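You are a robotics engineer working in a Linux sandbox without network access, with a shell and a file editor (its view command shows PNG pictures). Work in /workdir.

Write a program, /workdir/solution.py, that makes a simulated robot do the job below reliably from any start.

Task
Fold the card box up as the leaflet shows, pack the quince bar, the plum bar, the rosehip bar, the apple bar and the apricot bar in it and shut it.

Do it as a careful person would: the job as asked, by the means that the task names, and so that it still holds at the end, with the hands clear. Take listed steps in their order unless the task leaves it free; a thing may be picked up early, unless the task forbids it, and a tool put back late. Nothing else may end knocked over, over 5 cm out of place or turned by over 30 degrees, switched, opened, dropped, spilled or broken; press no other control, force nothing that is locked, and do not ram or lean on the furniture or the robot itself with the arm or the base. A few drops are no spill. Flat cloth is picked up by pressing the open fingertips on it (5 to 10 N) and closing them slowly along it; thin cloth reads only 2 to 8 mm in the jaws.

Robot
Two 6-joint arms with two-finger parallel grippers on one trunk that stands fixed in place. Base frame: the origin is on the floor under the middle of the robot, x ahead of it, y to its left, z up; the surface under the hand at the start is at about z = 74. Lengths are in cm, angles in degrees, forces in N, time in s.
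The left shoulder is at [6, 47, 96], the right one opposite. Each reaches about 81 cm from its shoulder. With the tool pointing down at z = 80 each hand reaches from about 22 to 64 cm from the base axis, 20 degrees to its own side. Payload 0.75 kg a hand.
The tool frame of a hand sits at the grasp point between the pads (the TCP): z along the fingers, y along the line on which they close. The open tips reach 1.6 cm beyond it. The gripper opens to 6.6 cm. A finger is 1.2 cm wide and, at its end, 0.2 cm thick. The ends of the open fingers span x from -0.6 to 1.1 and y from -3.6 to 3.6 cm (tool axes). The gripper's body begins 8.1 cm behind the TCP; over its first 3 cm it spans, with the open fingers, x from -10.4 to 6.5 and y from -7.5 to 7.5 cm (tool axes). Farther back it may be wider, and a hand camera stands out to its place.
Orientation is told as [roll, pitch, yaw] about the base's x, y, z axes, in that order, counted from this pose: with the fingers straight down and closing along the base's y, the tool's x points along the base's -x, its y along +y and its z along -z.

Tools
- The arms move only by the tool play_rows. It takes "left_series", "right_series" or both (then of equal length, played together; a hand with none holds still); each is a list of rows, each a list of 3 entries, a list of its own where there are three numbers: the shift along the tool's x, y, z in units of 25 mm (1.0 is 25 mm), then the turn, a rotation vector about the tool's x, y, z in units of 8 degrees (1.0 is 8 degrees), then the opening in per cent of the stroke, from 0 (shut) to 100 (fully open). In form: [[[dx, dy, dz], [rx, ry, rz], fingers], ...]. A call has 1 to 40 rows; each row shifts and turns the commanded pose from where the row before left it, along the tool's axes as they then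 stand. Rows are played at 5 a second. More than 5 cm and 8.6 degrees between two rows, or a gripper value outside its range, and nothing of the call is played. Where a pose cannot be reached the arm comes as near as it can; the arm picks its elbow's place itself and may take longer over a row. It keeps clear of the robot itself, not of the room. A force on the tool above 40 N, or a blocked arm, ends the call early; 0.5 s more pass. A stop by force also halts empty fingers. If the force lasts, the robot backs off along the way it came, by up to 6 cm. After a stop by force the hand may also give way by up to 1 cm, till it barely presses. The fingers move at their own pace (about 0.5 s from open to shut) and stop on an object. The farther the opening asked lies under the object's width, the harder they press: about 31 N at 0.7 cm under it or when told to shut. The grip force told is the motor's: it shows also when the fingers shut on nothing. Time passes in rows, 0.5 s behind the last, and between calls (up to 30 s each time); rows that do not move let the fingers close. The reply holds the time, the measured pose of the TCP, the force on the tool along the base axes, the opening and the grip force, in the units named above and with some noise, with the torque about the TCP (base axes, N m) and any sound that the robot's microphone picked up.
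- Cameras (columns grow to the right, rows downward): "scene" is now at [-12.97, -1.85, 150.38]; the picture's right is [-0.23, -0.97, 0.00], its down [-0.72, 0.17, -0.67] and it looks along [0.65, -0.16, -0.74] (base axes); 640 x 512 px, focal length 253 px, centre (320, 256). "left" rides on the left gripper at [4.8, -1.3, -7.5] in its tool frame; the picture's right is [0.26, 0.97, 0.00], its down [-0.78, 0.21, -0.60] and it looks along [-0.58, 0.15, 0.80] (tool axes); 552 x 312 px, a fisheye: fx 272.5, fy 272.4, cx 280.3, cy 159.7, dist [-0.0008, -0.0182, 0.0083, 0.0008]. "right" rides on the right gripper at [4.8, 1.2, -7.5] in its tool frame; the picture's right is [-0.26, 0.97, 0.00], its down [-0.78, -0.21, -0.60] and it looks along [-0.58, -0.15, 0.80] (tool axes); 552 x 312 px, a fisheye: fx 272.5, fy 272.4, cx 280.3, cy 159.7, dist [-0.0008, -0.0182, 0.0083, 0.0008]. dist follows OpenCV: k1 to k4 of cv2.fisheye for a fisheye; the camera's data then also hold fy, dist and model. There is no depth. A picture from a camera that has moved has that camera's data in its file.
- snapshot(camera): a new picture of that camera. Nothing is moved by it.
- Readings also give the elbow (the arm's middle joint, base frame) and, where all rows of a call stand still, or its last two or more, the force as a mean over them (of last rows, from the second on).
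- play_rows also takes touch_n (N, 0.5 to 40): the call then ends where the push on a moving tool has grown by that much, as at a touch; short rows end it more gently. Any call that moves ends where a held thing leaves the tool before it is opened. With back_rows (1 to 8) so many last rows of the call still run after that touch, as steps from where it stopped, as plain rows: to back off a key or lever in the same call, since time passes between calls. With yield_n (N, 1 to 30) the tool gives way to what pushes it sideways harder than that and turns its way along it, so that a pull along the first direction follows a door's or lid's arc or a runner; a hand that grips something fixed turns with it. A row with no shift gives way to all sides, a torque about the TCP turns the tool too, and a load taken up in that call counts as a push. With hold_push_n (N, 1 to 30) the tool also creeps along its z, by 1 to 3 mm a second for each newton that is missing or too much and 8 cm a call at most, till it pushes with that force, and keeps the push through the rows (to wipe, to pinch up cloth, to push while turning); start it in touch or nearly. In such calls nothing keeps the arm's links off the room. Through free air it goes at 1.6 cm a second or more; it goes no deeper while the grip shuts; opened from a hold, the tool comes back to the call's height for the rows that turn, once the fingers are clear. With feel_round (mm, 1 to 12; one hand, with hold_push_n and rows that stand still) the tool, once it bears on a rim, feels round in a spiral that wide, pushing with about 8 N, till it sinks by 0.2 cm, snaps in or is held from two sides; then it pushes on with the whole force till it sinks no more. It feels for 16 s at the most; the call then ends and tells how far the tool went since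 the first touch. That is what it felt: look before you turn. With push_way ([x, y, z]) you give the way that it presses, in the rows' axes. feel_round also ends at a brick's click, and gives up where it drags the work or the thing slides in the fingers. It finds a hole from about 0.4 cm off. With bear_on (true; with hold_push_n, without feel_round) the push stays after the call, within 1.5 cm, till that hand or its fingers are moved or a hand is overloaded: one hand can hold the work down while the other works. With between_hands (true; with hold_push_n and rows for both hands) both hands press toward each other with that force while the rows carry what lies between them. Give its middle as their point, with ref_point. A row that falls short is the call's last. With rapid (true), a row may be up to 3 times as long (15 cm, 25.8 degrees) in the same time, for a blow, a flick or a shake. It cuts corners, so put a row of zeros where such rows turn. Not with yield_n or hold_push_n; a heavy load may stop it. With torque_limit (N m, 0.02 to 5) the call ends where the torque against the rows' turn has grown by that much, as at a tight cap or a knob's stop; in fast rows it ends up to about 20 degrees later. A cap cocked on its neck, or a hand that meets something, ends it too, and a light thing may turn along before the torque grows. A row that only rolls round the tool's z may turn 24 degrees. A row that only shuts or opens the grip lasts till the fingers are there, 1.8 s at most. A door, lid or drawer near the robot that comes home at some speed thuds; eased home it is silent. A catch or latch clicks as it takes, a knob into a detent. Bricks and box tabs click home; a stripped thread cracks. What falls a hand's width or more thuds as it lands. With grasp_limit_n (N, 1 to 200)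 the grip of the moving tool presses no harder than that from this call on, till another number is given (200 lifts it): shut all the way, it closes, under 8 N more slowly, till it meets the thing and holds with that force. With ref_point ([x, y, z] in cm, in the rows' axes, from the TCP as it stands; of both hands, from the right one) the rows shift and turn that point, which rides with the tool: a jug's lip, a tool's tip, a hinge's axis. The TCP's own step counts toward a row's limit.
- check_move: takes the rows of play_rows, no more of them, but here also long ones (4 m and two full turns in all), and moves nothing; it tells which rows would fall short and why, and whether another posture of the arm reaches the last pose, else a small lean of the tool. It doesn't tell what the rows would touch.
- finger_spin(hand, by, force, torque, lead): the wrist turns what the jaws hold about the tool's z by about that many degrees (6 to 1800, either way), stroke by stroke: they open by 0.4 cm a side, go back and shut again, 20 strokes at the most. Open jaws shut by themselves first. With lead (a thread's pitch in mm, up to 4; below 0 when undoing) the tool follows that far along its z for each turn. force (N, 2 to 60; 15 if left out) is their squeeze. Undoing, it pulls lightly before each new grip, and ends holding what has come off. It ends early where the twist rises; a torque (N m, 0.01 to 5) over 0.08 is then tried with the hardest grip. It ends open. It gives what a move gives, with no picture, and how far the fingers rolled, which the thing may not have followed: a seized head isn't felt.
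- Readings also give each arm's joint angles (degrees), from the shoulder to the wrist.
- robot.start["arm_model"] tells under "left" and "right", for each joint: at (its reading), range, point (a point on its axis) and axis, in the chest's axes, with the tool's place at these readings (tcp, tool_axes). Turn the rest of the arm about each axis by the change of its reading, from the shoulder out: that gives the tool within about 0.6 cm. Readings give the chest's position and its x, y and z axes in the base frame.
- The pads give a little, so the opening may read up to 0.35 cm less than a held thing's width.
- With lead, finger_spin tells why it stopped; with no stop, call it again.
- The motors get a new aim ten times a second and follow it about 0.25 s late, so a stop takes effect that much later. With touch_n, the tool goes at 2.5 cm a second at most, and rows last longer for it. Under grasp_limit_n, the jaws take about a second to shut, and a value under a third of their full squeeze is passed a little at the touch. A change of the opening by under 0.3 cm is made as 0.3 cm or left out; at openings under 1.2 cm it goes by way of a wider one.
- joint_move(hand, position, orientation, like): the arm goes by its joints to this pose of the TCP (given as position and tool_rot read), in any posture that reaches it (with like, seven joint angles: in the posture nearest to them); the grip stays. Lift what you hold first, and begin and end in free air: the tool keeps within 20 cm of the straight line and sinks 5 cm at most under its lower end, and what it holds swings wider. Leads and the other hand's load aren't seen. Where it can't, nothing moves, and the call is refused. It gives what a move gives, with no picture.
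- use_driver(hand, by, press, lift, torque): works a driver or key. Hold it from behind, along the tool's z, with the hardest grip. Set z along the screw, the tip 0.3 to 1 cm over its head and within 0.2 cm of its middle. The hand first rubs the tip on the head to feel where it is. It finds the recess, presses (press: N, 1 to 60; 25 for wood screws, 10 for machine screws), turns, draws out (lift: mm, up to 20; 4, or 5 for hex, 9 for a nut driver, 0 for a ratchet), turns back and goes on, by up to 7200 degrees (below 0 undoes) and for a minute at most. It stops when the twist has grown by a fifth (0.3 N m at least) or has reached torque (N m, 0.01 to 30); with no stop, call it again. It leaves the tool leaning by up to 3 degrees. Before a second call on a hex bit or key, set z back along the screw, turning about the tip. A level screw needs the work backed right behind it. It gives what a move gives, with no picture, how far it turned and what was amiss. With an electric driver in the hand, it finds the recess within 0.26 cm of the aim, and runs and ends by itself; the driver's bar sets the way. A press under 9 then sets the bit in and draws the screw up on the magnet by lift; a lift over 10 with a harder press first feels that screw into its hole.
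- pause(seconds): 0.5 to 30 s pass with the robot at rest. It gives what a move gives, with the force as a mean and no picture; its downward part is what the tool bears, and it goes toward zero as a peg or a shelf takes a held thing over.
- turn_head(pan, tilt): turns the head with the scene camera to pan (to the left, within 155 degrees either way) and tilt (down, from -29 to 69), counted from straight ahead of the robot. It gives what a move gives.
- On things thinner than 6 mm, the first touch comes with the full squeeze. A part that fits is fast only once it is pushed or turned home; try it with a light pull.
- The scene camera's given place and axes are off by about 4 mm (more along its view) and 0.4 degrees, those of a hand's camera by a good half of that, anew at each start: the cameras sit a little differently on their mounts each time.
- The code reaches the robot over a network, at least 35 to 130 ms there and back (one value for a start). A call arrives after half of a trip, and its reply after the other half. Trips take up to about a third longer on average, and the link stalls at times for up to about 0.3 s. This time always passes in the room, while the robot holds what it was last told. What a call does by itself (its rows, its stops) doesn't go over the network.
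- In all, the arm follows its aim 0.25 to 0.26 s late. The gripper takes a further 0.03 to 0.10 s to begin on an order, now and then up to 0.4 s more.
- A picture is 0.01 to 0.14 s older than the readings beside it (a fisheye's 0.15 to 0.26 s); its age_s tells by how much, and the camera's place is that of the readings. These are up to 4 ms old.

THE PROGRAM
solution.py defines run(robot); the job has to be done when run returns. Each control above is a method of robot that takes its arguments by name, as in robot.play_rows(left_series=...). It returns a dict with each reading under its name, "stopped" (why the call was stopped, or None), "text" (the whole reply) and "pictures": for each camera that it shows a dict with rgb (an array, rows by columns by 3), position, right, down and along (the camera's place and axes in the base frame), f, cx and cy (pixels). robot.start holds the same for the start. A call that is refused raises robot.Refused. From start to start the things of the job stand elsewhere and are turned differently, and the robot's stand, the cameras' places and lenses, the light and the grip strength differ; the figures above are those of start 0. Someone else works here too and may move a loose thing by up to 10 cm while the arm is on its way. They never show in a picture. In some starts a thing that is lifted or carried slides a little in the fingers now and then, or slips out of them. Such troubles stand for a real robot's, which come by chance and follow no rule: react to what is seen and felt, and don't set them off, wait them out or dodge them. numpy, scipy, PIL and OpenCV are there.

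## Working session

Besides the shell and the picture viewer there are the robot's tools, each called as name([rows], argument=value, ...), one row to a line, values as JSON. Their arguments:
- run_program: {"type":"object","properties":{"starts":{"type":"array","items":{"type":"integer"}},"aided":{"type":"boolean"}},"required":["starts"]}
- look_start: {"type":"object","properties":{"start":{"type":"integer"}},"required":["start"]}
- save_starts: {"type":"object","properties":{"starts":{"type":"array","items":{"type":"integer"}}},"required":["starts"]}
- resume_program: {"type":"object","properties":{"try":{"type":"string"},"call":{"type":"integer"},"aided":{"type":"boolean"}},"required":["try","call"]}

Start 0 reads:
clock: 0.0
left_position: [32.36, 14.25, 105.23]
left_tool_rot: [1.0, 0.7, -0.2]
left_ft_force: [0.4, 0.2, 0.4]
left_ft_torque: [0.04, 0.02, 0.01]
left_gripper_width: 6.59
left_finger_force: 0.1
left_joint angles: [51.2, 12.8, 0.0, 74.8, 0.0, 93.6, 51.0]
left_elbow: [13.79, 37.32, 123.91]
right_position: [28.0, -6.62, 94.39]
right_tool_rot: [-1.2, 0.7, 0.3]
right_ft_force: [1.0, 1.3, 0.1]
right_ft_torque: [-0.04, -0.01, 0.01]
right_gripper_width: 6.59
right_finger_force: 0.1
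right_joint angles: [61.4, 23.1, 0.0, 80.2, 0.1, 78.1, 61.0]
right_elbow: [14.2, -31.9, 121.3]
chest position: [-0.0, -0.01, 96.01]
chest axes: [[1.0, -0.0004, 0.0], [0.0004, 1.0, 0.0], [0.0, 0.0, 1.0]]
head pan, tilt: [-13.5, 48.1]
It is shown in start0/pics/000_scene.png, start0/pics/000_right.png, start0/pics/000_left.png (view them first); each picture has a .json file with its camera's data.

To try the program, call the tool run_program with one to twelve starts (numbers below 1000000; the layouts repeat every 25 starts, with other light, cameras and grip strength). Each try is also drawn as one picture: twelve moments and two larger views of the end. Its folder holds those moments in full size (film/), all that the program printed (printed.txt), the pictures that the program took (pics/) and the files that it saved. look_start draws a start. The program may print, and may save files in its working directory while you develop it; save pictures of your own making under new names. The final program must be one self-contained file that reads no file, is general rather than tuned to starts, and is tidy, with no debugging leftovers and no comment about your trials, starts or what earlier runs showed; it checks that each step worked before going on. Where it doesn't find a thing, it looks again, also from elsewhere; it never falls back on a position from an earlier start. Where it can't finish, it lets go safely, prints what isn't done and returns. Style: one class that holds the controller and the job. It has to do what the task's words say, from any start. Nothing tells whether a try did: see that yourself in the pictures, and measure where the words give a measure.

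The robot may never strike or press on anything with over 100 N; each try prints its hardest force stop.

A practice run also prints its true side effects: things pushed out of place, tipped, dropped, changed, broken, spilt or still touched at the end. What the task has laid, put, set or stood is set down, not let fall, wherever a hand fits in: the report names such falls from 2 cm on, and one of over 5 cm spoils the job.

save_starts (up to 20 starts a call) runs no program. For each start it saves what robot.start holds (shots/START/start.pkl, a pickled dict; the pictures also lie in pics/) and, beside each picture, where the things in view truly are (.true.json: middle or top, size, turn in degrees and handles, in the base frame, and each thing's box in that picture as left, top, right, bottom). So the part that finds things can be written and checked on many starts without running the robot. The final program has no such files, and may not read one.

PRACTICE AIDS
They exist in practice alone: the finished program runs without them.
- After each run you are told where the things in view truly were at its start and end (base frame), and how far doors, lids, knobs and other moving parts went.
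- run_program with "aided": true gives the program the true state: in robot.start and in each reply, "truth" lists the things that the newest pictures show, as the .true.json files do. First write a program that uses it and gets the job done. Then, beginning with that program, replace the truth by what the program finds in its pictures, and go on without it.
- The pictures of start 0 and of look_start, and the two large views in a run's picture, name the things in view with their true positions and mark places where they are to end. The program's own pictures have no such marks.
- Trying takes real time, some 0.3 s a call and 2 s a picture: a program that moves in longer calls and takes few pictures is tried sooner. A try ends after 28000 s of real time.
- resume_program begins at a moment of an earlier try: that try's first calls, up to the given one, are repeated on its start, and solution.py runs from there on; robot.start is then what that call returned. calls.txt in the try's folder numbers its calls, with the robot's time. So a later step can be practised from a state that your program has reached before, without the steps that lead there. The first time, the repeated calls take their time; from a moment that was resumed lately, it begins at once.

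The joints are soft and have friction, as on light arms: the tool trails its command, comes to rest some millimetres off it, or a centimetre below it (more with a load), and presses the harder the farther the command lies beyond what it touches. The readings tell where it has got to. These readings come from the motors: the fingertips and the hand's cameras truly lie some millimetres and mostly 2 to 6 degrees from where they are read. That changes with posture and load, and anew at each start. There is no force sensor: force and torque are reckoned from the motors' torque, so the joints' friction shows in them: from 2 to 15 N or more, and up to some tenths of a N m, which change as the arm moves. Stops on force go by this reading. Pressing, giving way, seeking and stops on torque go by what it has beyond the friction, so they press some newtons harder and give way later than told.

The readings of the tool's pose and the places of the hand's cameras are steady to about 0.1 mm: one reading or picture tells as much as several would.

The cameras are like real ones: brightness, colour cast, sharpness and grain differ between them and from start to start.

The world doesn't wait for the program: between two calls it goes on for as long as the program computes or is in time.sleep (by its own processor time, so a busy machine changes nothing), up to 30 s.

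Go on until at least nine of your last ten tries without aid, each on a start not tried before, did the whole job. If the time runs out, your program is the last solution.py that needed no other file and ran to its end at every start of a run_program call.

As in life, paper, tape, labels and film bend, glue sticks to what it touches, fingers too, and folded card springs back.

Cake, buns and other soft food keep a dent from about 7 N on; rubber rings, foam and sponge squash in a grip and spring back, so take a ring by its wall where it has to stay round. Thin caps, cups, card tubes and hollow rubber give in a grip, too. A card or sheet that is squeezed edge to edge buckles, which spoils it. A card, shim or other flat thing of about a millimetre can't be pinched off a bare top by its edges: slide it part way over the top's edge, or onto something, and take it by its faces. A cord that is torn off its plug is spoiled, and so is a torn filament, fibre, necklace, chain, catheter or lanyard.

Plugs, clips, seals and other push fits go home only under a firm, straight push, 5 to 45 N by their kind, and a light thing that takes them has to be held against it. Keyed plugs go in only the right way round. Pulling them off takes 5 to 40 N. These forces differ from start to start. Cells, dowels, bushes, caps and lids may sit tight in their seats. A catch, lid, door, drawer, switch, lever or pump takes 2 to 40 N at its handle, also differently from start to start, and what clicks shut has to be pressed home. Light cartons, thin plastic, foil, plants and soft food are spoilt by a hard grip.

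```bash
cd /workdir; ls -laR . | head -60; cat start0/pics/*.json; nproc; free -g; python3 --version
```

```text
.:
total 16
drwxr-xr-x  4 agent agent 4096 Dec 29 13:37 .
drwxr-xr-x 22 root  root  4096 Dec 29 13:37 ..
drwxr-xr-x  2 agent agent 4096 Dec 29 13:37 pics
drwxr-xr-x  3 agent agent 4096 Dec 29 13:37 start0

./pics:
total 8
drwxr-xr-x 2 agent agent 4096 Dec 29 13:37 .
drwxr-xr-x 4 agent agent 4096 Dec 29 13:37 ..

./start0:
total 12
drwxr-xr-x 3 agent agent 4096 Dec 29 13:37 .
drwxr-xr-x 4 agent agent 4096 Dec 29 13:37 ..
drwxr-xr-x 2 agent agent 4096 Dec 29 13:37 pics

./start0/pics:
total 976
drwxr-xr-x 2 agent agent   4096 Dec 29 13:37 .
drwxr-xr-x 3 agent agent   4096 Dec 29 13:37 ..
-rw-r--r-- 1 agent agent    272 Jan  1  1970 000_left.json
-rw-r--r-- 1 agent agent 256182 Jan  1  1970 000_left.png
-rw-r--r-- 1 agent agent    275 Jan  1  1970 000_right.json
-rw-r--r-- 1 agent agent 256418 Jan  1  1970 000_right.png
-rw-r--r-- 1 agent agent    198 Jan  1  1970 000_scene.json
-rw-r--r-- 1 agent agent 460640 Jan  1  1970 000_scene.png
{"position": [27.75, 12.93, 112.85], "right": [-0.2517, 0.9676, 0.0193], "down": [0.7842, 0.1922, 0.5899], "along": [0.5671, 0.1637, -0.8072], "f": 272.5, "cx": 280.3, "cy": 159.7, "fy": 272.4, "dist": [-0.0008, -0.0182, 0.0083, 0.0008], "model": "fisheye", "age_s": 0.25}{"position": [23.35, -5.18, 101.92], "right": [0.2514, 0.9676, -0.0226], "down": [0.7838, -0.1898, 0.5913], "along": [0.5678, -0.1663, -0.8062], "f": 272.5, "cx": 280.3, "cy": 159.7, "fy": 272.4, "dist": [-0.0008, -0.0182, 0.0083, 0.0008], "model": "fisheye", "age_s": 0.206}{"position": [-12.97, -1.85, 150.38], "right": [-0.2334, -0.9724, 0.0], "down": [-0.7237, 0.1737, -0.6679], "along": [0.6495, -0.1559, -0.7442], "f": 253.4, "cx": 320.0, "cy": 256.0, "age_s":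 0.046}2
               total        used        free      shared  buff/cache   available
Mem:               3           0           3           0           0           3
Swap:              0           0           0
Python 3.13.15
```

View /workdir/start0/pics/000_scene.png

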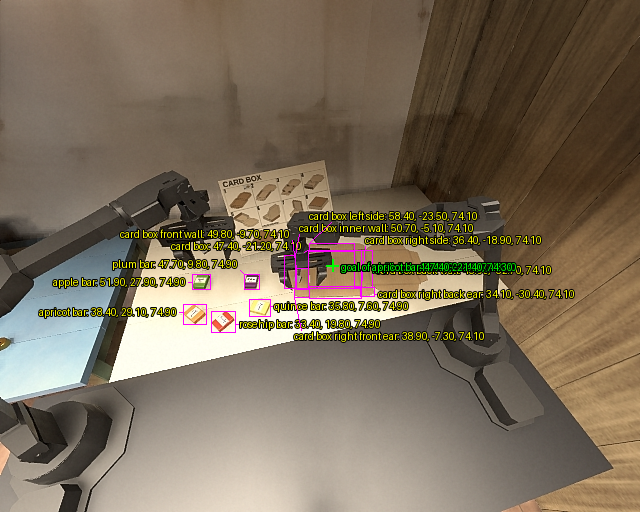

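View /workdir/start0/pics/000_right.png

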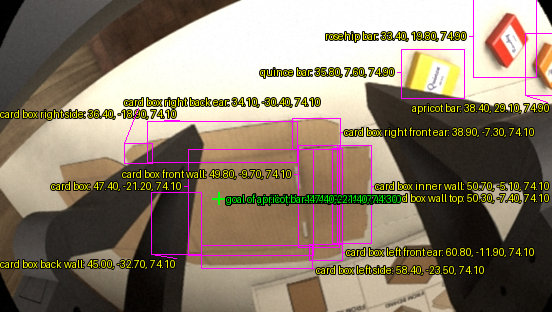

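View /workdir/start0/pics/000_left.png

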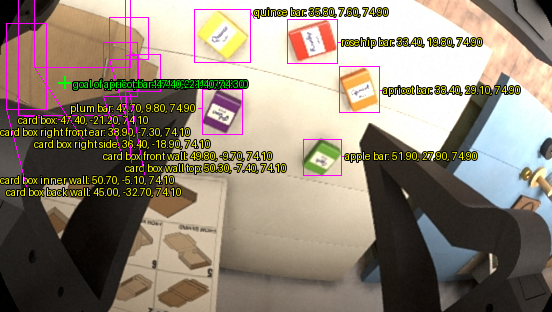

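save_starts(starts=[0,1,2,3,4,5,6,7,8,9,10,11])

```text
shots/0: start.pkl, pics/000_scene.true.json, pics/000_right.true.json, pics/000_left.true.json
shots/1: start.pkl, pics/000_scene.true.json, pics/000_right.true.json, pics/000_left.true.json
shots/2: start.pkl, pics/000_scene.true.json, pics/000_right.true.json, pics/000_left.true.json
shots/3: start.pkl, pics/000_scene.true.json, pics/000_right.true.json, pics/000_left.true.json
shots/4: start.pkl, pics/000_scene.true.json, pics/000_right.true.json, pics/000_left.true.json
shots/5: start.pkl, pics/000_scene.true.json, pics/000_right.true.json, pics/000_left.true.json
shots/6: start.pkl, pics/000_scene.true.json, pics/000_right.true.json, pics/000_left.true.json
shots/7: start.pkl, pics/000_scene.true.json, pics/000_right.true.json, pics/000_left.true.json
shots/8: start.pkl, pics/000_scene.true.json, pics/000_right.true.json, pics/000_left.true.json
shots/9: start.pkl, pics/000_scene.true.json, pics/000_right.true.json, pics/000_left.true.json
shots/10: start.pkl, pics/000_scene.true.json, pics/000_right.true.json, pics/000_left.true.json
shots/11: start.pkl, pics/000_scene.true.json, pics/000_right.true.json, pics/000_left.true.json
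```

```bash
cd /workdir; ls shots/0 shots/0/pics; cat shots/0/pics/000_scene.true.json; echo; python3 -c "
import pickle
d=pickle.load(open('shots/0/start.pkl','rb'))
for k,v in d.items():
    if k!='pictures': print(k, ':', v)
print({k:list(v.keys()) for k,v in d['pictures'].items()})
"; pip list 2>/dev/null
```

```text
shots/0:
pics
start.pkl

shots/0/pics:
000_left.json
000_left.png
000_left.true.json
000_right.json
000_right.png
000_right.true.json
000_scene.json
000_scene.png
000_scene.true.json
{"time_s": 0.0, "things": [{"name": "card box", "centre": [47.4, -21.2, 74.1], "size": [18.3, 19.3, 0.3], "yaw": 168.0, "tilt": 0, "foot_top_z": [74.0, 74.3], "box": [308, 250, 361, 288]}, {"name": "quince bar", "centre": [35.8, 7.6, 74.9], "size": [4.4, 5.8, 1.8], "yaw": 151.0, "tilt": 0, "foot_top_z": [74.0, 75.8], "box": [249, 299, 270, 316]}, {"name": "card box inside", "top": [47.4, -21.4, 74.3], "size": [15.6, 15.6], "yaw": 168.0}, {"name": "plum bar", "centre": [47.7, 9.8, 74.9], "size": [4.4, 5.8, 1.8], "yaw": -104.0, "tilt": 0, "foot_top_z": [74.0, 75.8], "box": [244, 274, 259, 289]}, {"name": "rosehip bar", "centre": [33.4, 19.8, 74.9], "size": [4.4, 5.8, 1.8], "yaw": -144.0, "tilt": 0, "foot_top_z": [74.0, 75.8], "box": [211, 311, 235, 332]}, {"name": "apple bar", "centre": [51.9, 27.9, 74.9], "size": [4.4, 5.8, 1.8], "yaw": -105.0, "tilt": 0, "foot_top_z": [74.0, 75.8], "box": [192, 274, 210, 289]}, {"name": "apricot bar", "centre": [38.4, 29.1, 74.9], "size": [4.4, 5.8, 1.8], "yaw": 132.0, "tilt": 0, "foot_top_z": [74.0, 75.8], "box": [183, 304, 206, 324]}, {"name": "card box right front ear", "centre": [38.9, -7.3, 74.1], "handles": [[39.7, -5.5, 74.1]], "moves": "turns", "axis": [0.98, -0.2, 0.0], "pivot": [38.3, -9.8, 74.1], "now": 0.0, "shut_open": [90.0,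 0.0], "box": [294, 288, 309, 297]}, {"name": "card box right side", "centre": [36.4, -18.9, 74.1], "moves": "turns", "axis": [0.2, 0.98, 0.0], "pivot": [38.4, -19.4, 74.1], "now": 0.0, "shut_open": [90.0, 0.0], "box": [309, 286, 361, 298]}, {"name": "card box front wall", "centre": [49.8, -9.7, 74.1], "moves": "turns", "axis": [0.98, -0.2, 0.0], "pivot": [49.4, -11.8, 74.1], "now": -0.0, "shut_open": [90.0, 0.0], "box": [296, 268, 308, 289]}, {"name": "card box wall top", "centre": [50.3, -7.4, 74.1], "moves": "turns", "axis": [0.98, -0.2, 0.0], "pivot": [50.2, -7.7, 74.1], "now": 0.0, "shut_open": [90.0, 0.0]}, {"name": "card box inner wall", "centre": [50.7, -5.1, 74.1], "handles": [[51.0, -3.9, 74.1]], "moves": "turns", "axis": [0.98, -0.2, 0.0], "pivot": [50.3, -7.1, 74.1], "now": 0.0, "shut_open": [90.0, 0.0], "box": [284, 255, 295, 288]}, {"name": "card box right back ear", "centre": [34.1, -30.4, 74.1], "handles": [[34.1, -32.1, 74.1]], "moves": "turns", "axis": [-0.98, 0.2, 0.0], "pivot": [34.5, -28.1, 74.1], "now": 0.0, "shut_open": [90.0, 0.0], "box": [360, 287, 374, 296]}, {"name": "card box back wall", "centre": [45.0, -32.7, 74.1], "moves": "turns", "axis": [-0.98, 0.2, 0.0], "pivot": [45.4, -30.7, 74.1], "now": -0.0, "shut_open": [90.0, 0.0], "box": [354, 250, 372, 287]}, {"name": "card box left front ear", "centre": [60.8, -11.9, 74.1], "handles": [[60.3, -9.8, 74.1]], "moves": "turns", "axis": [0.98, -0.2, 0.0], "pivot": [60.3, -14.4, 74.1], "now": 0.0, "shut_open": [90.0, 0.0]}, {"name": "card box left side", "centre": [58.4, -23.5, 74.1], "moves": "turns", "axis": [-0.2, -0.98, 0.0], "pivot": [56.4, -23.1, 74.1], "now": 0.0, "shut_open": [90.0, 0.0], "box": [309, 243, 354, 251]}]}
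stopped : None
text : clock: 0.0
left_position: [32.36, 14.25, 105.23]
left_tool_rot: [1.0, 0.7, -0.2]
left_ft_force: [0.4, 0.2, 0.4]
left_ft_torque: [0.04, 0.02, 0.01]
left_gripper_width: 6.59
left_finger_force: 0.1
left_joint angles: [51.2, 12.8, 0.0, 74.8, 0.0, 93.6, 51.0]
left_elbow: [13.79, 37.32, 123.91]
right_position: [28.0, -6.62, 94.39]
right_tool_rot: [-1.2, 0.7, 0.3]
right_ft_force: [1.0, 1.3, 0.1]
right_ft_torque: [-0.04, -0.01, 0.01]
right_gripper_width: 6.59
right_finger_force: 0.1
right_joint angles: [61.4, 23.1, 0.0, 80.2, 0.1, 78.1, 61.0]
right_elbow: [14.2, -31.9, 121.3]
chest position: [-0.0, -0.01, 96.01]
chest axes: [[1.0, -0.0004, 0.0], [0.0004, 1.0, 0.0], [0.0, 0.0, 1.0]]
head pan, tilt: [-13.5, 48.1]
clock : 0.0
left_position : [32.36, 14.25, 105.23]
left_tool_rot : [1.0, 0.7, -0.2]
left_ft_force : [0.4, 0.2, 0.4]
left_ft_torque : [0.04, 0.02, 0.01]
left_gripper_width : 6.59
left_finger_force : 0.1
left_joint angles : [51.2, 12.8, 0.0, 74.8, 0.0, 93.6, 51.0]
left_elbow : [13.79, 37.32, 123.91]
right_position : [28.0, -6.62, 94.39]
right_tool_rot : [-1.2, 0.7, 0.3]
right_ft_force : [1.0, 1.3, 0.1]
right_ft_torque : [-0.04, -0.01, 0.01]
right_gripper_width : 6.59
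right_finger_force : 0.1
right_joint angles : [61.4, 23.1, 0.0, 80.2, 0.1, 78.1, 61.0]
right_elbow : [14.2, -31.9, 121.3]
chest position : [-0.0, -0.01, 96.01]
chest axes : [[1.0, -0.0004, 0.0], [0.0004, 1.0, 0.0], [0.0, 0.0, 1.0]]
head pan, tilt : [-13.5, 48.1]
arm_model : {'left': {'at': [51.18, 12.8, 0.0, 74.78, -0.03, 93.62, 50.95], 'range': [[-175.0, 175.0], [-104.0, 70.0], [0.0, 0.0], [2.0, 178.0], [-175.0, 175.0], [-105.0, 126.0], [-175.0, 175.0]], 'point': [[6.0, 47.0, -4.81], [6.0, 47.0, 0.0], [6.0, 47.0, 0.0], [13.81, 37.3, 27.93], [26.33, 21.73, 28.78], [32.6, 13.94, 29.2], [32.46, 14.12, 18.73]], 'axis': [[0.0, 0.0, -1.0], [0.7791, 0.6269, 0.0], [0.0, 0.0, 0.0], [0.7791, 0.6269, 0.0], [-0.6263, 0.7784, -0.0422], [0.7791, 0.6269, 0.0005], [0.0128, -0.0166, 0.9998]], 'slides': [False, False, False, False, False, False, False], 'tcp': [32.35, 14.28, 9.23], 'tool_axes': [[-0.9999, 0.0031, 0.012], [0.0033, 0.9999, 0.0166], [-0.012, 0.0166, -0.9998]]}, 'right': {'at': [61.42, 23.11, 0.0, 80.17, 0.06, 78.07, 61.01], 'range': [[-175.0, 175.0], [-104.0, 70.0], [0.0, 0.0], [2.0, 178.0], [-175.0, 175.0], [-105.0, 126.0], [-175.0, 175.0]], 'point': [[6.0, -47.0, -4.8], [6.0, -47.0, 0.0], [6.0, -47.0, 0.0], [14.25, -31.85, 25.26], [23.56, -14.76, 20.66], [28.22, -6.21, 18.36], [28.09, -6.42, 7.89]], 'axis': [[0.0, 0.0, 1.0], [-0.8782, 0.4783, 0.0], [0.0, 0.0, 0.0], [-0.8782, 0.4783, 0.0], [0.4656, 0.8547, -0.2297], [-0.8781, 0.4786, 0.001], [-0.0122, -0.0202, -0.9997]], 'slides': [False, False, False, False, False, False, False], 'tcp': [27.98, -6.61, -1.61], 'tool_axes': [[-0.9999, -0.006, 0.0115], [-0.0062, 0.9998, -0.0201], [-0.0114, -0.0202, -0.9997]]}}
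{'scene': ['position', 'right', 'down', 'along', 'f', 'cx', 'cy', 'age_s', 'rgb'], 'right': ['position', 'right', 'down', 'along', 'f', 'cx', 'cy', 'fy', 'dist', 'model', 'age_s', 'rgb'], 'left': ['position', 'right', 'down', 'along', 'f', 'cx', 'cy', 'fy', 'dist', 'model', 'age_s', 'rgb']}
```

View /workdir/shots/0/pics/000_scene.png

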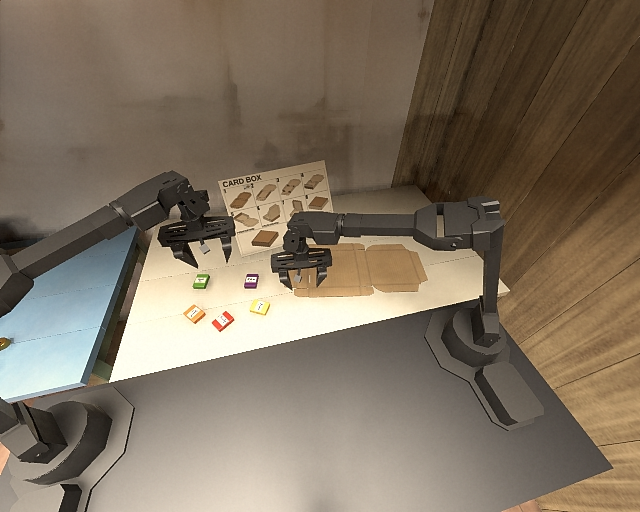

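```bash
cd /workdir; python3 -c "
from PIL import Image
import json
W=Image.new('RGB',(640*3,400*4))
for i in range(12):
    im=Image.open(f'shots/{i}/pics/000_scene.png').crop((0,60,640,460))
    W.paste(im,((i%3)*640,(i//3)*400))
W.save('/tmp/all.png')
for i in range(12):
    t=json.load(open(f'shots/{i}/pics/000_scene.true.json'))
    print(i)
    for th in t['things']:
        if 'size' in th: print('   ',th['name'],th.get('centre',th.get('top')),th['size'],th['yaw'])
"
```

```text
0
    card box [47.4, -21.2, 74.1] [18.3, 19.3, 0.3] 168.0
    quince bar [35.8, 7.6, 74.9] [4.4, 5.8, 1.8] 151.0
    card box inside [47.4, -21.4, 74.3] [15.6, 15.6] 168.0
    plum bar [47.7, 9.8, 74.9] [4.4, 5.8, 1.8] -104.0
    rosehip bar [33.4, 19.8, 74.9] [4.4, 5.8, 1.8] -144.0
    apple bar [51.9, 27.9, 74.9] [4.4, 5.8, 1.8] -105.0
    apricot bar [38.4, 29.1, 74.9] [4.4, 5.8, 1.8] 132.0
1
    card box [40.8, -24.2, 74.1] [18.3, 19.3, 0.3] 167.0
    quince bar [53.3, 12.7, 74.9] [4.4, 5.8, 1.8] -96.0
    card box inside [40.8, -24.4, 74.3] [15.6, 15.6] 167.0
    plum bar [31.0, 18.9, 74.9] [4.4, 5.8, 1.8] 151.0
    rosehip bar [28.3, -2.9, 74.9] [4.4, 5.8, 1.8] -118.0
    apple bar [48.0, 3.4, 74.9] [4.4, 5.8, 1.8] 11.0
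    apricot bar [58.2, 3.3, 74.9] [4.4, 5.8, 1.8] 17.0
2
    card box [32.4, -22.5, 74.1] [18.3, 19.3, 0.3] 163.0
    quince bar [29.0, 3.3, 74.9] [4.4, 5.8, 1.8] -178.0
    card box inside [32.4, -22.6, 74.3] [15.6, 15.6] 163.0
    plum bar [27.8, 18.1, 74.9] [4.4, 5.8, 1.8] -25.0
    rosehip bar [46.7, 4.6, 74.9] [4.4, 5.8, 1.8] -100.0
    apple bar [36.5, 15.4, 74.9] [4.4, 5.8, 1.8] -121.0
    apricot bar [50.1, 11.2, 74.9] [4.4, 5.8, 1.8] 90.0
3
    card box [38.6, -16.3, 74.1] [18.3, 19.3, 0.3] 156.0
    quince bar [48.7, 10.2, 74.9] [4.4, 5.8, 1.8] -139.0
    card box inside [38.6, -16.5, 74.3] [15.6, 15.6] 156.0
    plum bar [31.7, 12.1, 74.9] [4.4, 5.8, 1.8] 125.0
    rosehip bar [54.4, 28.8, 74.9] [4.4, 5.8, 1.8] 165.0
    apple bar [32.5, 21.2, 74.9] [4.4, 5.8, 1.8] 179.0
    apricot bar [53.0, 19.3, 74.9] [4.4, 5.8, 1.8] -33.0
4
    card box [49.3, -24.0, 74.1] [18.3, 19.3, 0.3] -178.0
    quince bar [44.0, 28.8, 74.9] [4.4, 5.8, 1.8] 74.0
    card box inside [49.3, -24.1, 74.3] [15.6, 15.6] -178.0
    plum bar [64.8, 11.0, 74.9] [4.4, 5.8, 1.8] -56.0
    rosehip bar [32.4, 9.7, 74.9] [4.4, 5.8, 1.8] -48.0
    apple bar [52.7, 5.2, 74.9] [4.4, 5.8, 1.8] 99.0
    apricot bar [40.9, 4.2, 74.9] [4.4, 5.8, 1.8] -6.0
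5
    card box [39.1, -24.3, 74.1] [18.3, 19.3, 0.3] 176.0
    quince bar [43.0, 21.5, 74.9] [4.4, 5.8, 1.8] -117.0
    card box inside [39.1, -24.5, 74.3] [15.6, 15.6] 176.0
    plum bar [30.8, 13.5, 74.9] [4.4, 5.8, 1.8] -130.0
    rosehip bar [59.9, 16.2, 74.9] [4.4, 5.8, 1.8] 42.0
    apple bar [36.8, 4.3, 74.9] [4.4, 5.8, 1.8] -169.0
    apricot bar [54.4, -1.0, 74.9] [4.4, 5.8, 1.8] -164.0
6
    card box [45.7, -14.3, 74.1] [18.3, 19.3, 0.3] 165.0
    quince bar [50.3, 14.4, 74.9] [4.4, 5.8, 1.8] 70.0
    card box inside [45.6, -14.4, 74.3] [15.6, 15.6] 165.0
    plum bar [60.4, 19.0, 74.9] [4.4, 5.8, 1.8] 74.0
    rosehip bar [29.9, 17.6, 74.9] [4.4, 5.8, 1.8] 21.0
    apple bar [42.2, 38.0, 74.9] [4.4, 5.8, 1.8] 73.0
    apricot bar [38.0, 12.3, 74.9] [4.4, 5.8, 1.8] -17.0
7
    card box [48.0, -18.2, 74.1] [18.3, 19.3, 0.3] 177.0
    quince bar [55.9, 10.0, 74.9] [4.4, 5.8, 1.8] -148.0
    card box inside [48.0, -18.4, 74.3] [15.6, 15.6] 177.0
    plum bar [29.5, 11.7, 74.9] [4.4, 5.8, 1.8] -55.0
    rosehip bar [47.0, 6.0, 74.9] [4.4, 5.8, 1.8] 63.0
    apple bar [40.8, 20.0, 74.9] [4.4, 5.8, 1.8] 21.0
    apricot bar [30.3, 2.8, 74.9] [4.4, 5.8, 1.8] 6.0
8
    card box [39.7, -27.7, 74.1] [18.3, 19.3, 0.3] -167.0
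    quince bar [31.0, -3.7, 74.9] [4.4, 5.8, 1.8] 27.0
    card box inside [39.8, -27.8, 74.3] [15.6, 15.6] -167.0
    plum bar [35.6, 9.7, 74.9] [4.4, 5.8, 1.8] -11.0
    rosehip bar [44.1, -2.2, 74.9] [4.4, 5.8, 1.8] -70.0
    apple bar [44.7, 10.0, 74.9] [4.4, 5.8, 1.8] 159.0
    apricot bar [54.2, -3.3, 74.9] [4.4, 5.8, 1.8] -15.0
9
    card box [46.3, -28.9, 74.1] [18.3, 19.3, 0.3] 152.0
    quince bar [47.1, -3.0, 74.9] [4.4, 5.8, 1.8] -102.0
    card box inside [46.3, -29.1, 74.3] [15.6, 15.6] 152.0
    plum bar [38.8, -6.6, 74.9] [4.4, 5.8, 1.8] -37.0
    rosehip bar [64.0, -7.9, 74.9] [4.4, 5.8, 1.8] 79.0
    apple bar [32.6, 15.4, 74.9] [4.4, 5.8, 1.8] 150.0
    apricot bar [62.0, 9.0, 74.9] [4.4, 5.8, 1.8] 106.0
    iron ring weight [37.0, 68.2, 75.3] [5.6, 5.6, 2.7] -90.0
10
    card box [32.5, -24.7, 74.1] [18.3, 19.3, 0.3] 180.0
    quince bar [31.9, -0.3, 74.9] [4.4, 5.8, 1.8] 157.0
    card box inside [32.5, -24.9, 74.3] [15.6, 15.6] 180.0
    plum bar [41.0, 6.5, 74.9] [4.4, 5.8, 1.8] -166.0
    rosehip bar [42.2, 24.5, 74.9] [4.4, 5.8, 1.8] 146.0
    apple bar [47.0, -4.8, 74.9] [4.4, 5.8, 1.8] 15.0
    apricot bar [32.0, 18.9, 74.9] [4.4, 5.8, 1.8] 156.0
11
    card box [34.2, -18.6, 74.1] [18.3, 19.3, 0.3] 173.0
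    quince bar [30.4, 14.7, 74.9] [4.4, 5.8, 1.8] 98.0
    card box inside [34.2, -18.7, 74.3] [15.6, 15.6] 173.0
    plum bar [35.5, 22.4, 74.9] [4.4, 5.8, 1.8] 141.0
    rosehip bar [55.1, 27.0, 74.9] [4.4, 5.8, 1.8] -106.0
    apple bar [41.6, 12.1, 74.9] [4.4, 5.8, 1.8] 165.0
    apricot bar [56.0, 16.7, 74.9] [4.4, 5.8, 1.8] -79.0
```

View /tmp/all.png

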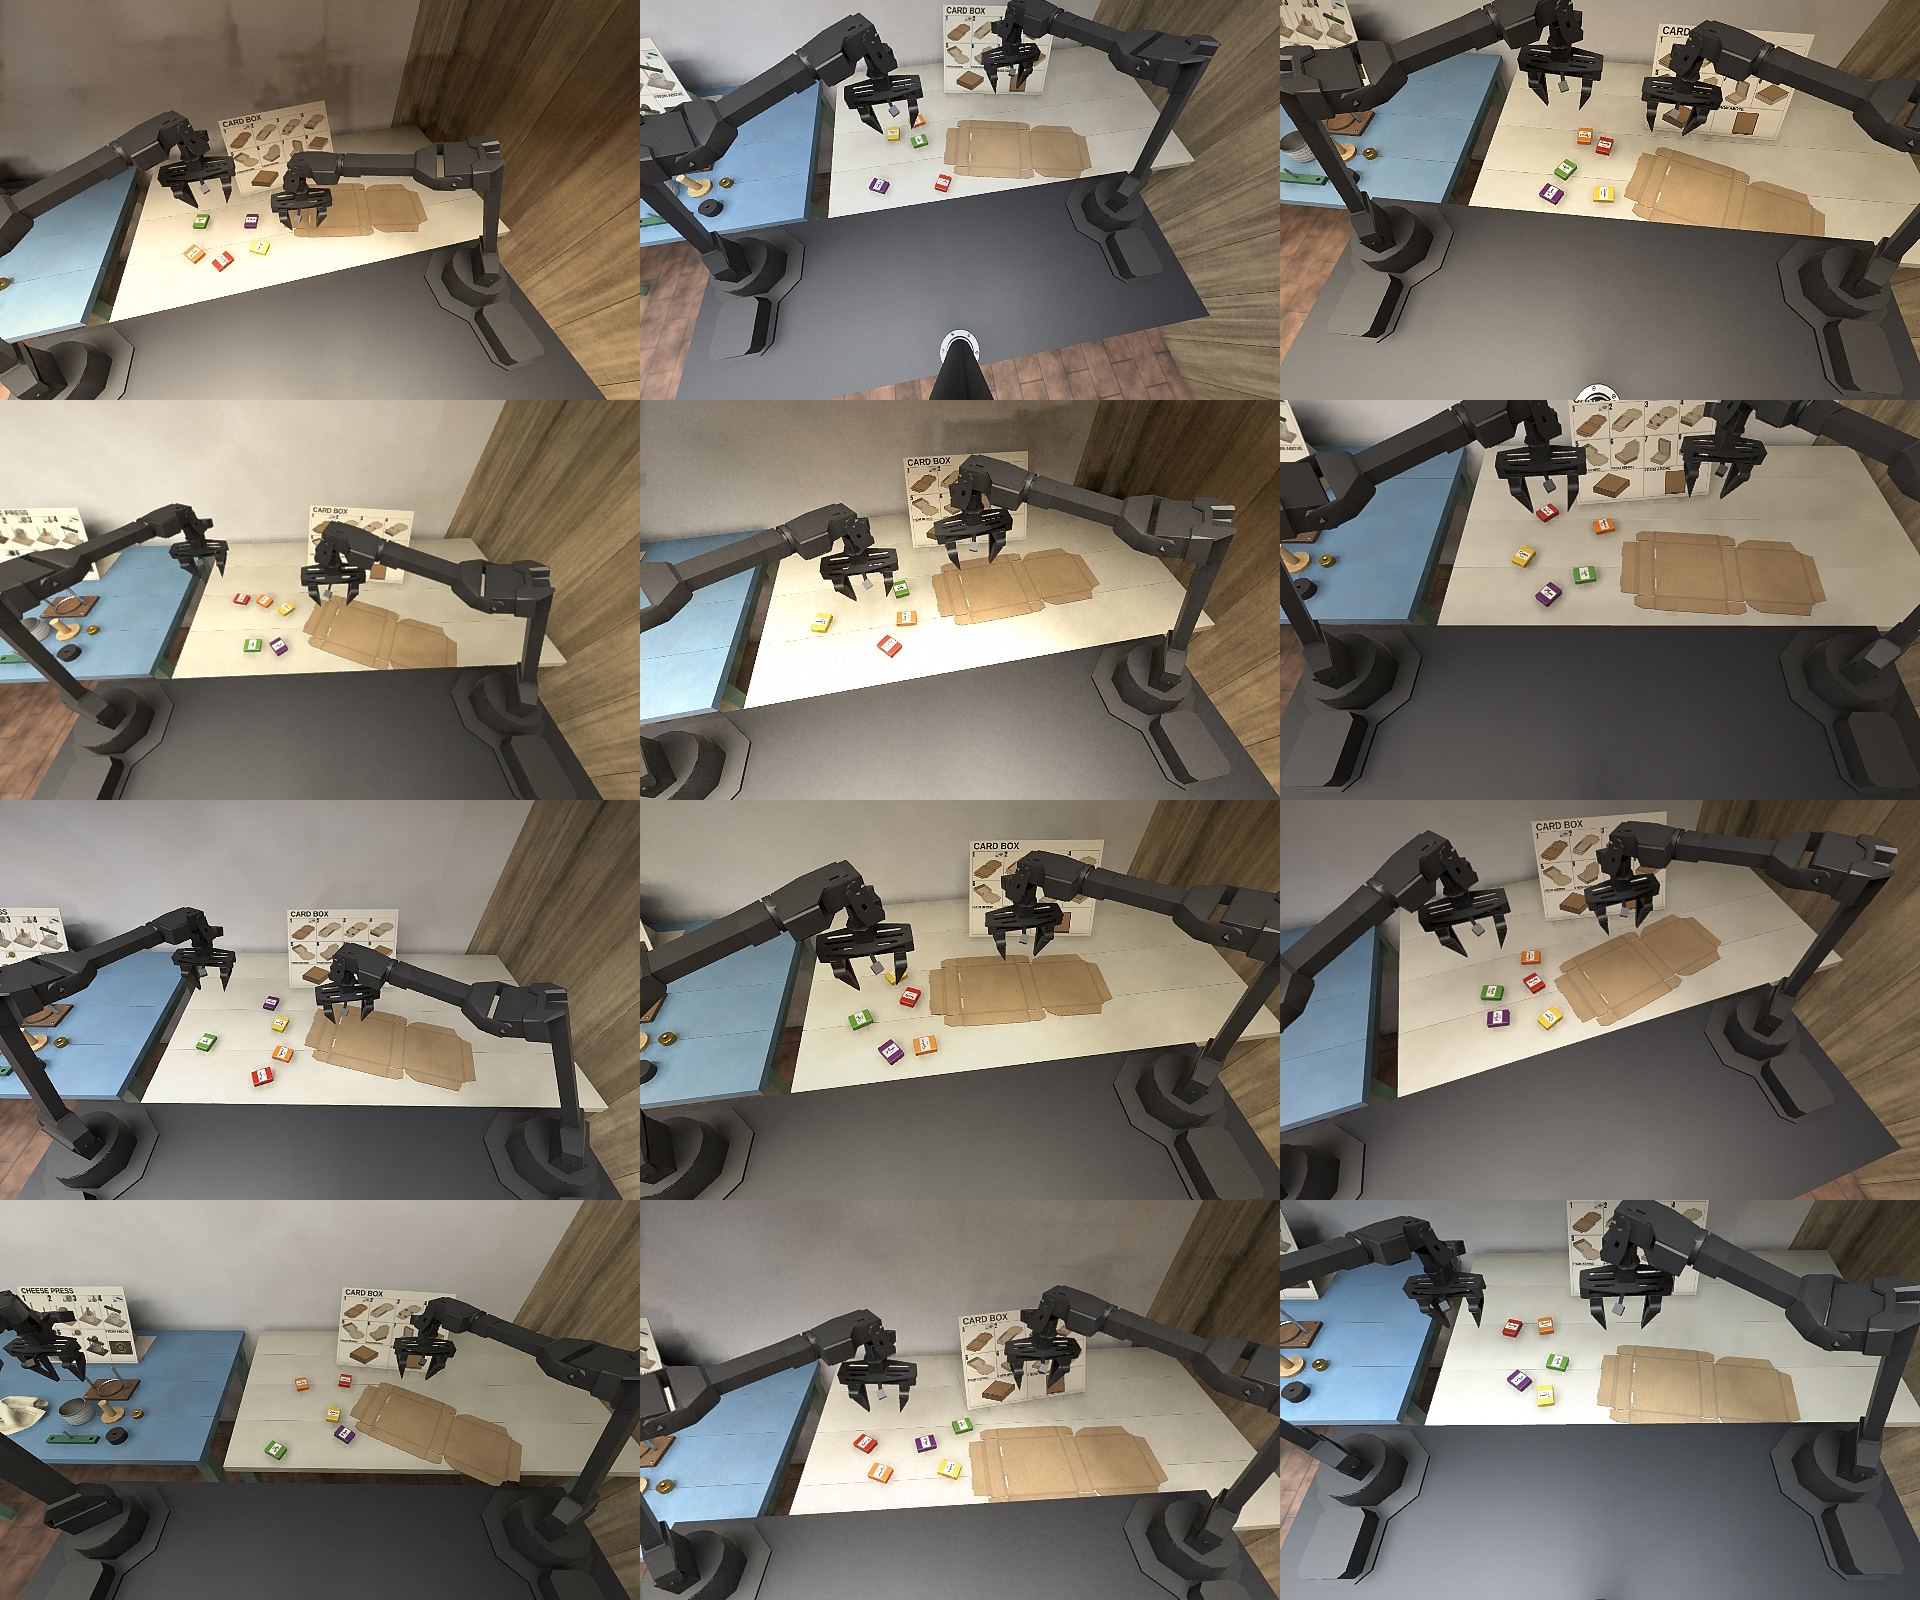

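save_starts(starts=[12,13,14,15,16,17,18,19,20,21,22,23,24])

```text
shots/12: start.pkl, pics/000_scene.true.json, pics/000_right.true.json, pics/000_left.true.json
shots/13: start.pkl, pics/000_scene.true.json, pics/000_right.true.json, pics/000_left.true.json
shots/14: start.pkl, pics/000_scene.true.json, pics/000_right.true.json, pics/000_left.true.json
shots/15: start.pkl, pics/000_scene.true.json, pics/000_right.true.json, pics/000_left.true.json
shots/16: start.pkl, pics/000_scene.true.json, pics/000_right.true.json, pics/000_left.true.json
shots/17: start.pkl, pics/000_scene.true.json, pics/000_right.true.json, pics/000_left.true.json
shots/18: start.pkl, pics/000_scene.true.json, pics/000_right.true.json, pics/000_left.true.json
shots/19: start.pkl, pics/000_scene.true.json, pics/000_right.true.json, pics/000_left.true.json
shots/20: start.pkl, pics/000_scene.true.json, pics/000_right.true.json, pics/000_left.true.json
shots/21: start.pkl, pics/000_scene.true.json, pics/000_right.true.json, pics/000_left.true.json
shots/22: start.pkl, pics/000_scene.true.json, pics/000_right.true.json, pics/000_left.true.json
shots/23: start.pkl, pics/000_scene.true.json, pics/000_right.true.json, pics/000_left.true.json
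shots/24: start.pkl, pics/000_scene.true.json, pics/000_right.true.json, pics/000_left.true.json
```

```bash
cd /workdir; python3 -c "
import json,numpy as np,pickle
np.set_printoptions(precision=2,suppress=True)
parts={}
for i in range(25):
    allt={}
    for c in ['scene','left','right']:
        t=json.load(open(f'shots/{i}/pics/000_{c}.true.json'))
        for th in t['things']: allt[th['name']]=th
    b=allt['card box']
    d=pickle.load(open(f'shots/{i}/start.pkl','rb'))
    print(i,b['centre'],b['yaw'],'bars',[allt[k]['centre'][:2] for k in allt if k.endswith('bar')], [k for k in allt if not k.endswith('bar') and 'card box' not in k], d['pictures']['scene']['position'],d['pictures']['scene']['f'], d['chest position'])
    a=np.radians(b['yaw']-180)
    R=np.array([[np.cos(a),-np.sin(a),0],[np.sin(a),np.cos(a),0],[0,0,1]])
    for k,th in allt.items():
        if 'pivot' in th:
            f=lambda p:R.T@(np.array(p)-b['centre'])
            parts.setdefault(k,[]).append(np.r_[f(th['centre']),f(th['pivot']),R.T@th['axis'],f(th['handles'][0]) if 'handles' in th else [0,0,0],th['shut_open']])
for k,v in parts.items(): print(k,len(v),np.mean(v,0))
"
```

```text
0 [47.4, -21.2, 74.1] 168.0 bars [[35.8, 7.6], [47.7, 9.8], [33.4, 19.8], [51.9, 27.9], [38.4, 29.1]] [] [-12.97  -1.85 150.38] 253.4 [-0.0, -0.01, 96.01]
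1 [40.8, -24.2, 74.1] 167.0 bars [[53.3, 12.7], [31.0, 18.9], [28.3, -2.9], [48.0, 3.4], [58.2, 3.3]] [] [-14.42  -1.09 148.51] 245.8 [-0.0, 0.01, 96.0]
2 [32.4, -22.5, 74.1] 163.0 bars [[29.0, 3.3], [27.8, 18.1], [46.7, 4.6], [36.5, 15.4], [50.1, 11.2]] [] [-14.01   0.64 148.84] 301.5 [-0.0, -0.01, 96.01]
3 [38.6, -16.3, 74.1] 156.0 bars [[48.7, 10.2], [31.7, 12.1], [54.4, 28.8], [32.5, 21.2], [53.0, 19.3]] [] [-12.79  -0.35 150.33] 243.2 [-0.0, 0.02, 96.0]
4 [49.3, -24.0, 74.1] -178.0 bars [[44.0, 28.8], [64.8, 11.0], [32.4, 9.7], [52.7, 5.2], [40.9, 4.2]] [] [-13.19  -1.44 149.94] 305.2 [0.01, 0.01, 96.02]
5 [39.1, -24.3, 74.1] 176.0 bars [[43.0, 21.5], [30.8, 13.5], [59.9, 16.2], [36.8, 4.3], [54.4, -1.0]] [] [-13.9    0.02 148.92] 329.1 [0.02, -0.0, 96.0]
6 [45.7, -14.3, 74.1] 165.0 bars [[50.3, 14.4], [60.4, 19.0], [29.9, 17.6], [42.2, 38.0], [38.0, 12.3]] [] [-12.44   0.15 150.9 ] 279.0 [0.0, -0.0, 96.02]
7 [48.0, -18.2, 74.1] 177.0 bars [[55.9, 10.0], [29.5, 11.7], [47.0, 6.0], [40.8, 20.0], [30.3, 2.8]] [] [-13.15  -1.01 149.89] 325.8 [0.01, -0.0, 95.99]
8 [39.7, -27.7, 74.1] -167.0 bars [[31.0, -3.7], [35.6, 9.7], [44.1, -2.2], [44.7, 10.0], [54.2, -3.3]] [] [-13.93  -2.35 149.33] 314.6 [0.0, 0.0, 95.97]
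9 [46.3, -28.9, 74.1] 152.0 bars [[47.1, -3.0], [38.8, -6.6], [64.0, -7.9], [32.6, 15.4], [62.0, 9.0]] ['iron ring weight'] [-12.51   0.15 150.21] 276.9 [0.0, -0.01, 95.99]
10 [32.5, -24.7, 74.1] 180.0 bars [[31.9, -0.3], [41.0, 6.5], [42.2, 24.5], [47.0, -4.8], [32.0, 18.9]] [] [-12.59  -0.57 150.66] 306.9 [0.0, 0.02, 95.99]
11 [34.2, -18.6, 74.1] 173.0 bars [[30.4, 14.7], [35.5, 22.4], [55.1, 27.0], [41.6, 12.1], [56.0, 16.7]] [] [-13.89  -0.06 148.93] 319.6 [0.0, -0.0, 96.0]
12 [39.7, -26.3, 74.1] 177.0 bars [[41.6, 6.9], [30.3, 1.8], [51.8, 19.4], [49.8, 7.8], [52.3, -2.6]] [] [-14.31  -1.19 148.12] 257.3 [-0.0, -0.0, 95.99]
13 [39.9, -11.9, 74.1] -167.0 bars [[30.2, 12.1], [52.4, 24.4], [45.9, 14.6], [32.7, 23.3], [59.1, -1.7]] [] [-12.64   0.29 150.56] 260.6 [0.0, 0.01, 96.01]
14 [51.1, -21.2, 74.1] 173.0 bars [[34.6, 9.1], [30.3, -6.6], [37.1, 1.9], [41.2, 20.5], [46.0, 4.0]] [] [-12.45  -1.29 151.06] 246.7 [-0.0, 0.03, 96.0]
15 [40.7, -23.7, 74.1] -173.0 bars [[28.3, 7.6], [37.0, 8.1], [58.7, -7.9], [44.4, 24.5], [50.8, 6.2]] [] [-13.09   0.97 149.97] 245.2 [-0.01, 0.01, 96.01]
16 [45.4, -26.1, 74.1] 178.0 bars [[33.8, -1.1], [31.1, 21.5], [46.3, -2.0], [57.0, 0.3], [42.6, 19.3]] [] [-12.97  -1.   150.14] 327.6 [-0.01, 0.01, 96.0]
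17 [39.1, -7.8, 74.1] -157.0 bars [[28.5, 38.4], [28.1, 20.6], [50.7, 30.2], [39.4, 19.3], [51.6, 16.4]] [] [-14.04   1.82 149.04] 296.8 [-0.0, 0.01, 96.01]
18 [38.7, -26.9, 74.1] 152.0 bars [[31.6, 13.6], [43.0, 19.7], [33.9, -3.6], [41.7, 7.8], [53.3, 1.7]] [] [-14.38  -2.2  148.82] 300.9 [-0.0, -0.0, 96.01]
19 [33.5, -26.0, 74.1] -176.0 bars [[49.8, -4.7], [36.0, 5.4], [30.3, 18.6], [46.9, 11.2], [58.1, 8.3]] [] [-13.72   0.12 149.12] 320.2 [-0.01, 0.01, 96.01]
20 [35.3, -19.6, 74.1] -161.0 bars [[39.7, 6.9], [30.5, 12.5], [50.7, 25.9], [37.9, 26.9], [51.4, -2.4]] [] [-13.39   0.97 149.58] 329.1 [-0.0, -0.0, 96.03]
21 [34.4, -29.2, 74.1] 177.0 bars [[44.0, 4.7], [47.9, 18.7], [58.5, 10.3], [32.4, 7.6], [52.7, 2.4]] [] [-12.8   -0.55 150.31] 290.4 [-0.0, -0.0, 96.01]
22 [35.5, -32.3, 74.1] -167.0 bars [[28.3, 12.5], [50.6, -7.3], [38.3, -3.8], [38.0, 11.4], [51.3, 9.3]] [] [-13.88  -3.16 149.76] 284.8 [-0.0, 0.01, 96.02]
23 [49.5, -25.8, 74.1] 144.0 bars [[49.4, 11.2], [38.5, 5.1], [40.2, 12.5], [31.5, 20.0], [54.7, -1.6]] [] [-13.9   -1.4  149.08] 273.4 [0.01, 0.01, 96.0]
24 [37.8, -30.1, 74.1] 170.0 bars [[36.7, 18.4], [39.2, 9.3], [29.9, -1.6], [49.5, -1.2], [54.2, 13.3]] [] [-13.92  -2.56 149.42] 262.5 [-0.01, 0.01, 96.0]
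card box right front ear 24 [-11.18  11.89   0.   -11.26   9.32   0.     1.     0.     0.   -10.77
  13.84   0.    90.     0.  ]
card box right side 25 [-11.2    0.     0.    -9.14   0.     0.    -0.     1.     0.     0.
   0.     0.    90.     0.  ]
card box front wall 25 [ 0.   11.74  0.    0.01  9.67  0.    1.    0.    0.    0.    0.    0.
 90.    0.  ]
card box wall top 25 [ 0.01 14.12  0.    0.   13.77  0.    1.    0.    0.    0.    0.    0.
 90.    0.  ]
card box inner wall 25 [ 0.01 16.47  0.   -0.01 14.45  0.    1.    0.    0.    0.   17.69  0.
 90.    0.  ]
card box right back ear 22 [-11.17 -11.67   0.   -11.25  -9.33   0.    -1.    -0.     0.   -10.75
 -13.37   0.    90.     0.  ]
card box back wall 25 [  0.01 -11.72   0.     0.01  -9.66   0.    -1.    -0.     0.     0.
   0.     0.    90.     0.  ]
card box left front ear 20 [11.21 11.91  0.   11.28  9.33  0.    1.    0.    0.   10.34 13.86  0.
 90.    0.  ]
card box left side 24 [11.22  0.01  0.    9.17  0.01  0.    0.   -1.    0.    0.    0.    0.
 90.    0.  ]
card box left back ear 5 [ 11.17 -11.68   0.    11.28  -9.35   0.    -1.     0.     0.    10.34
 -13.39   0.    90.     0.  ]
card box right lid wing 3 [-10.28 -23.2    0.    -8.71 -22.92   0.     0.     1.     0.   -11.21
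 -24.07   0.    90.     0.  ]
card box lid 1 [ -0.13 -22.96   0.    -0.03 -13.74   0.    -0.99   0.01   0.     0.
   0.     0.    90.     0.  ]
```

```bash
mkdir -p /workdir/dev && cd /workdir && cat > solution.py <<'EOF'
import numpy as np, time, os
from scipy.spatial.transform import Rotation as Rot
from PIL import Image
R0=np.diag([-1.,1,-1])
def rot(rpy): return Rot.from_euler('xyz',rpy,degrees=True).as_matrix()@R0
class C:
    def __init__(s,robot):
        s.r=robot; s.last=robot.start
        s.cmd={h:(np.array(s.last[h+'_position']),rot(s.last[h+'_tool_rot'])) for h in('left','right')}
    def rows(s,h,p,R,g):
        p0,Ra=s.cmd[h]
        rv=Rot.from_matrix(Ra.T@R).as_rotvec()
        n=int(max(np.linalg.norm(p-p0)/2.5,np.degrees(np.linalg.norm(rv))/6))+1
        out=[]
        for i in range(n):
            Ri=Ra@Rot.from_rotvec(rv*i/n).as_matrix()
            out.append([list(Ri.T@(p-p0)/n/2.5),list(np.degrees(rv)/n/8),g])
        s.cmd[h]=(p,R)
        return out
    def go(s,h,p,rpy,g=100):
        p=np.array(p,float)
        r=s.r.play_rows(**{h+'_series':s.rows(h,p,rot(rpy),g)})
        print(h,p,rpy,'->',r[h+'_position'],r[h+'_tool_rot'],r[h+'_ft_force'],r['stopped'],list(r.get('pictures',{}).keys()))
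        s.last=r
        return r
def run(robot):
    c=C(robot)
    print(os.getcwd(), [m for m in dir(robot) if not m.startswith('__')])
    r=c.go('right',[45,-15,100],[0,-40,0])
    print(r['text'])
    r=robot.snapshot(camera='right'); print(r['text']); print(r.get('truth'))
    r=c.go('right',[58,-10,95],[0,-40,-10])
    robot.snapshot(camera='right')
    r=c.go('right',[58,-18,95],[0,-40,-10])
    robot.snapshot(camera='right')
    r=c.go('right',[60,-3,95],[0,-40,-10])
    robot.snapshot(camera='right')
    r=c.go('right',[45,-25,95],[0,36,0])
    robot.snapshot(camera='right')
    r=c.go('right',[42,-42,95],[0,36,0])
    r=robot.snapshot(camera='right')
    print(r.get('truth'))
    r=c.go('right',[42,-10,95],[0,36,0])
    robot.snapshot(camera='right')
    robot.snapshot(camera='scene')
EOF
```

```text
(no output)
```

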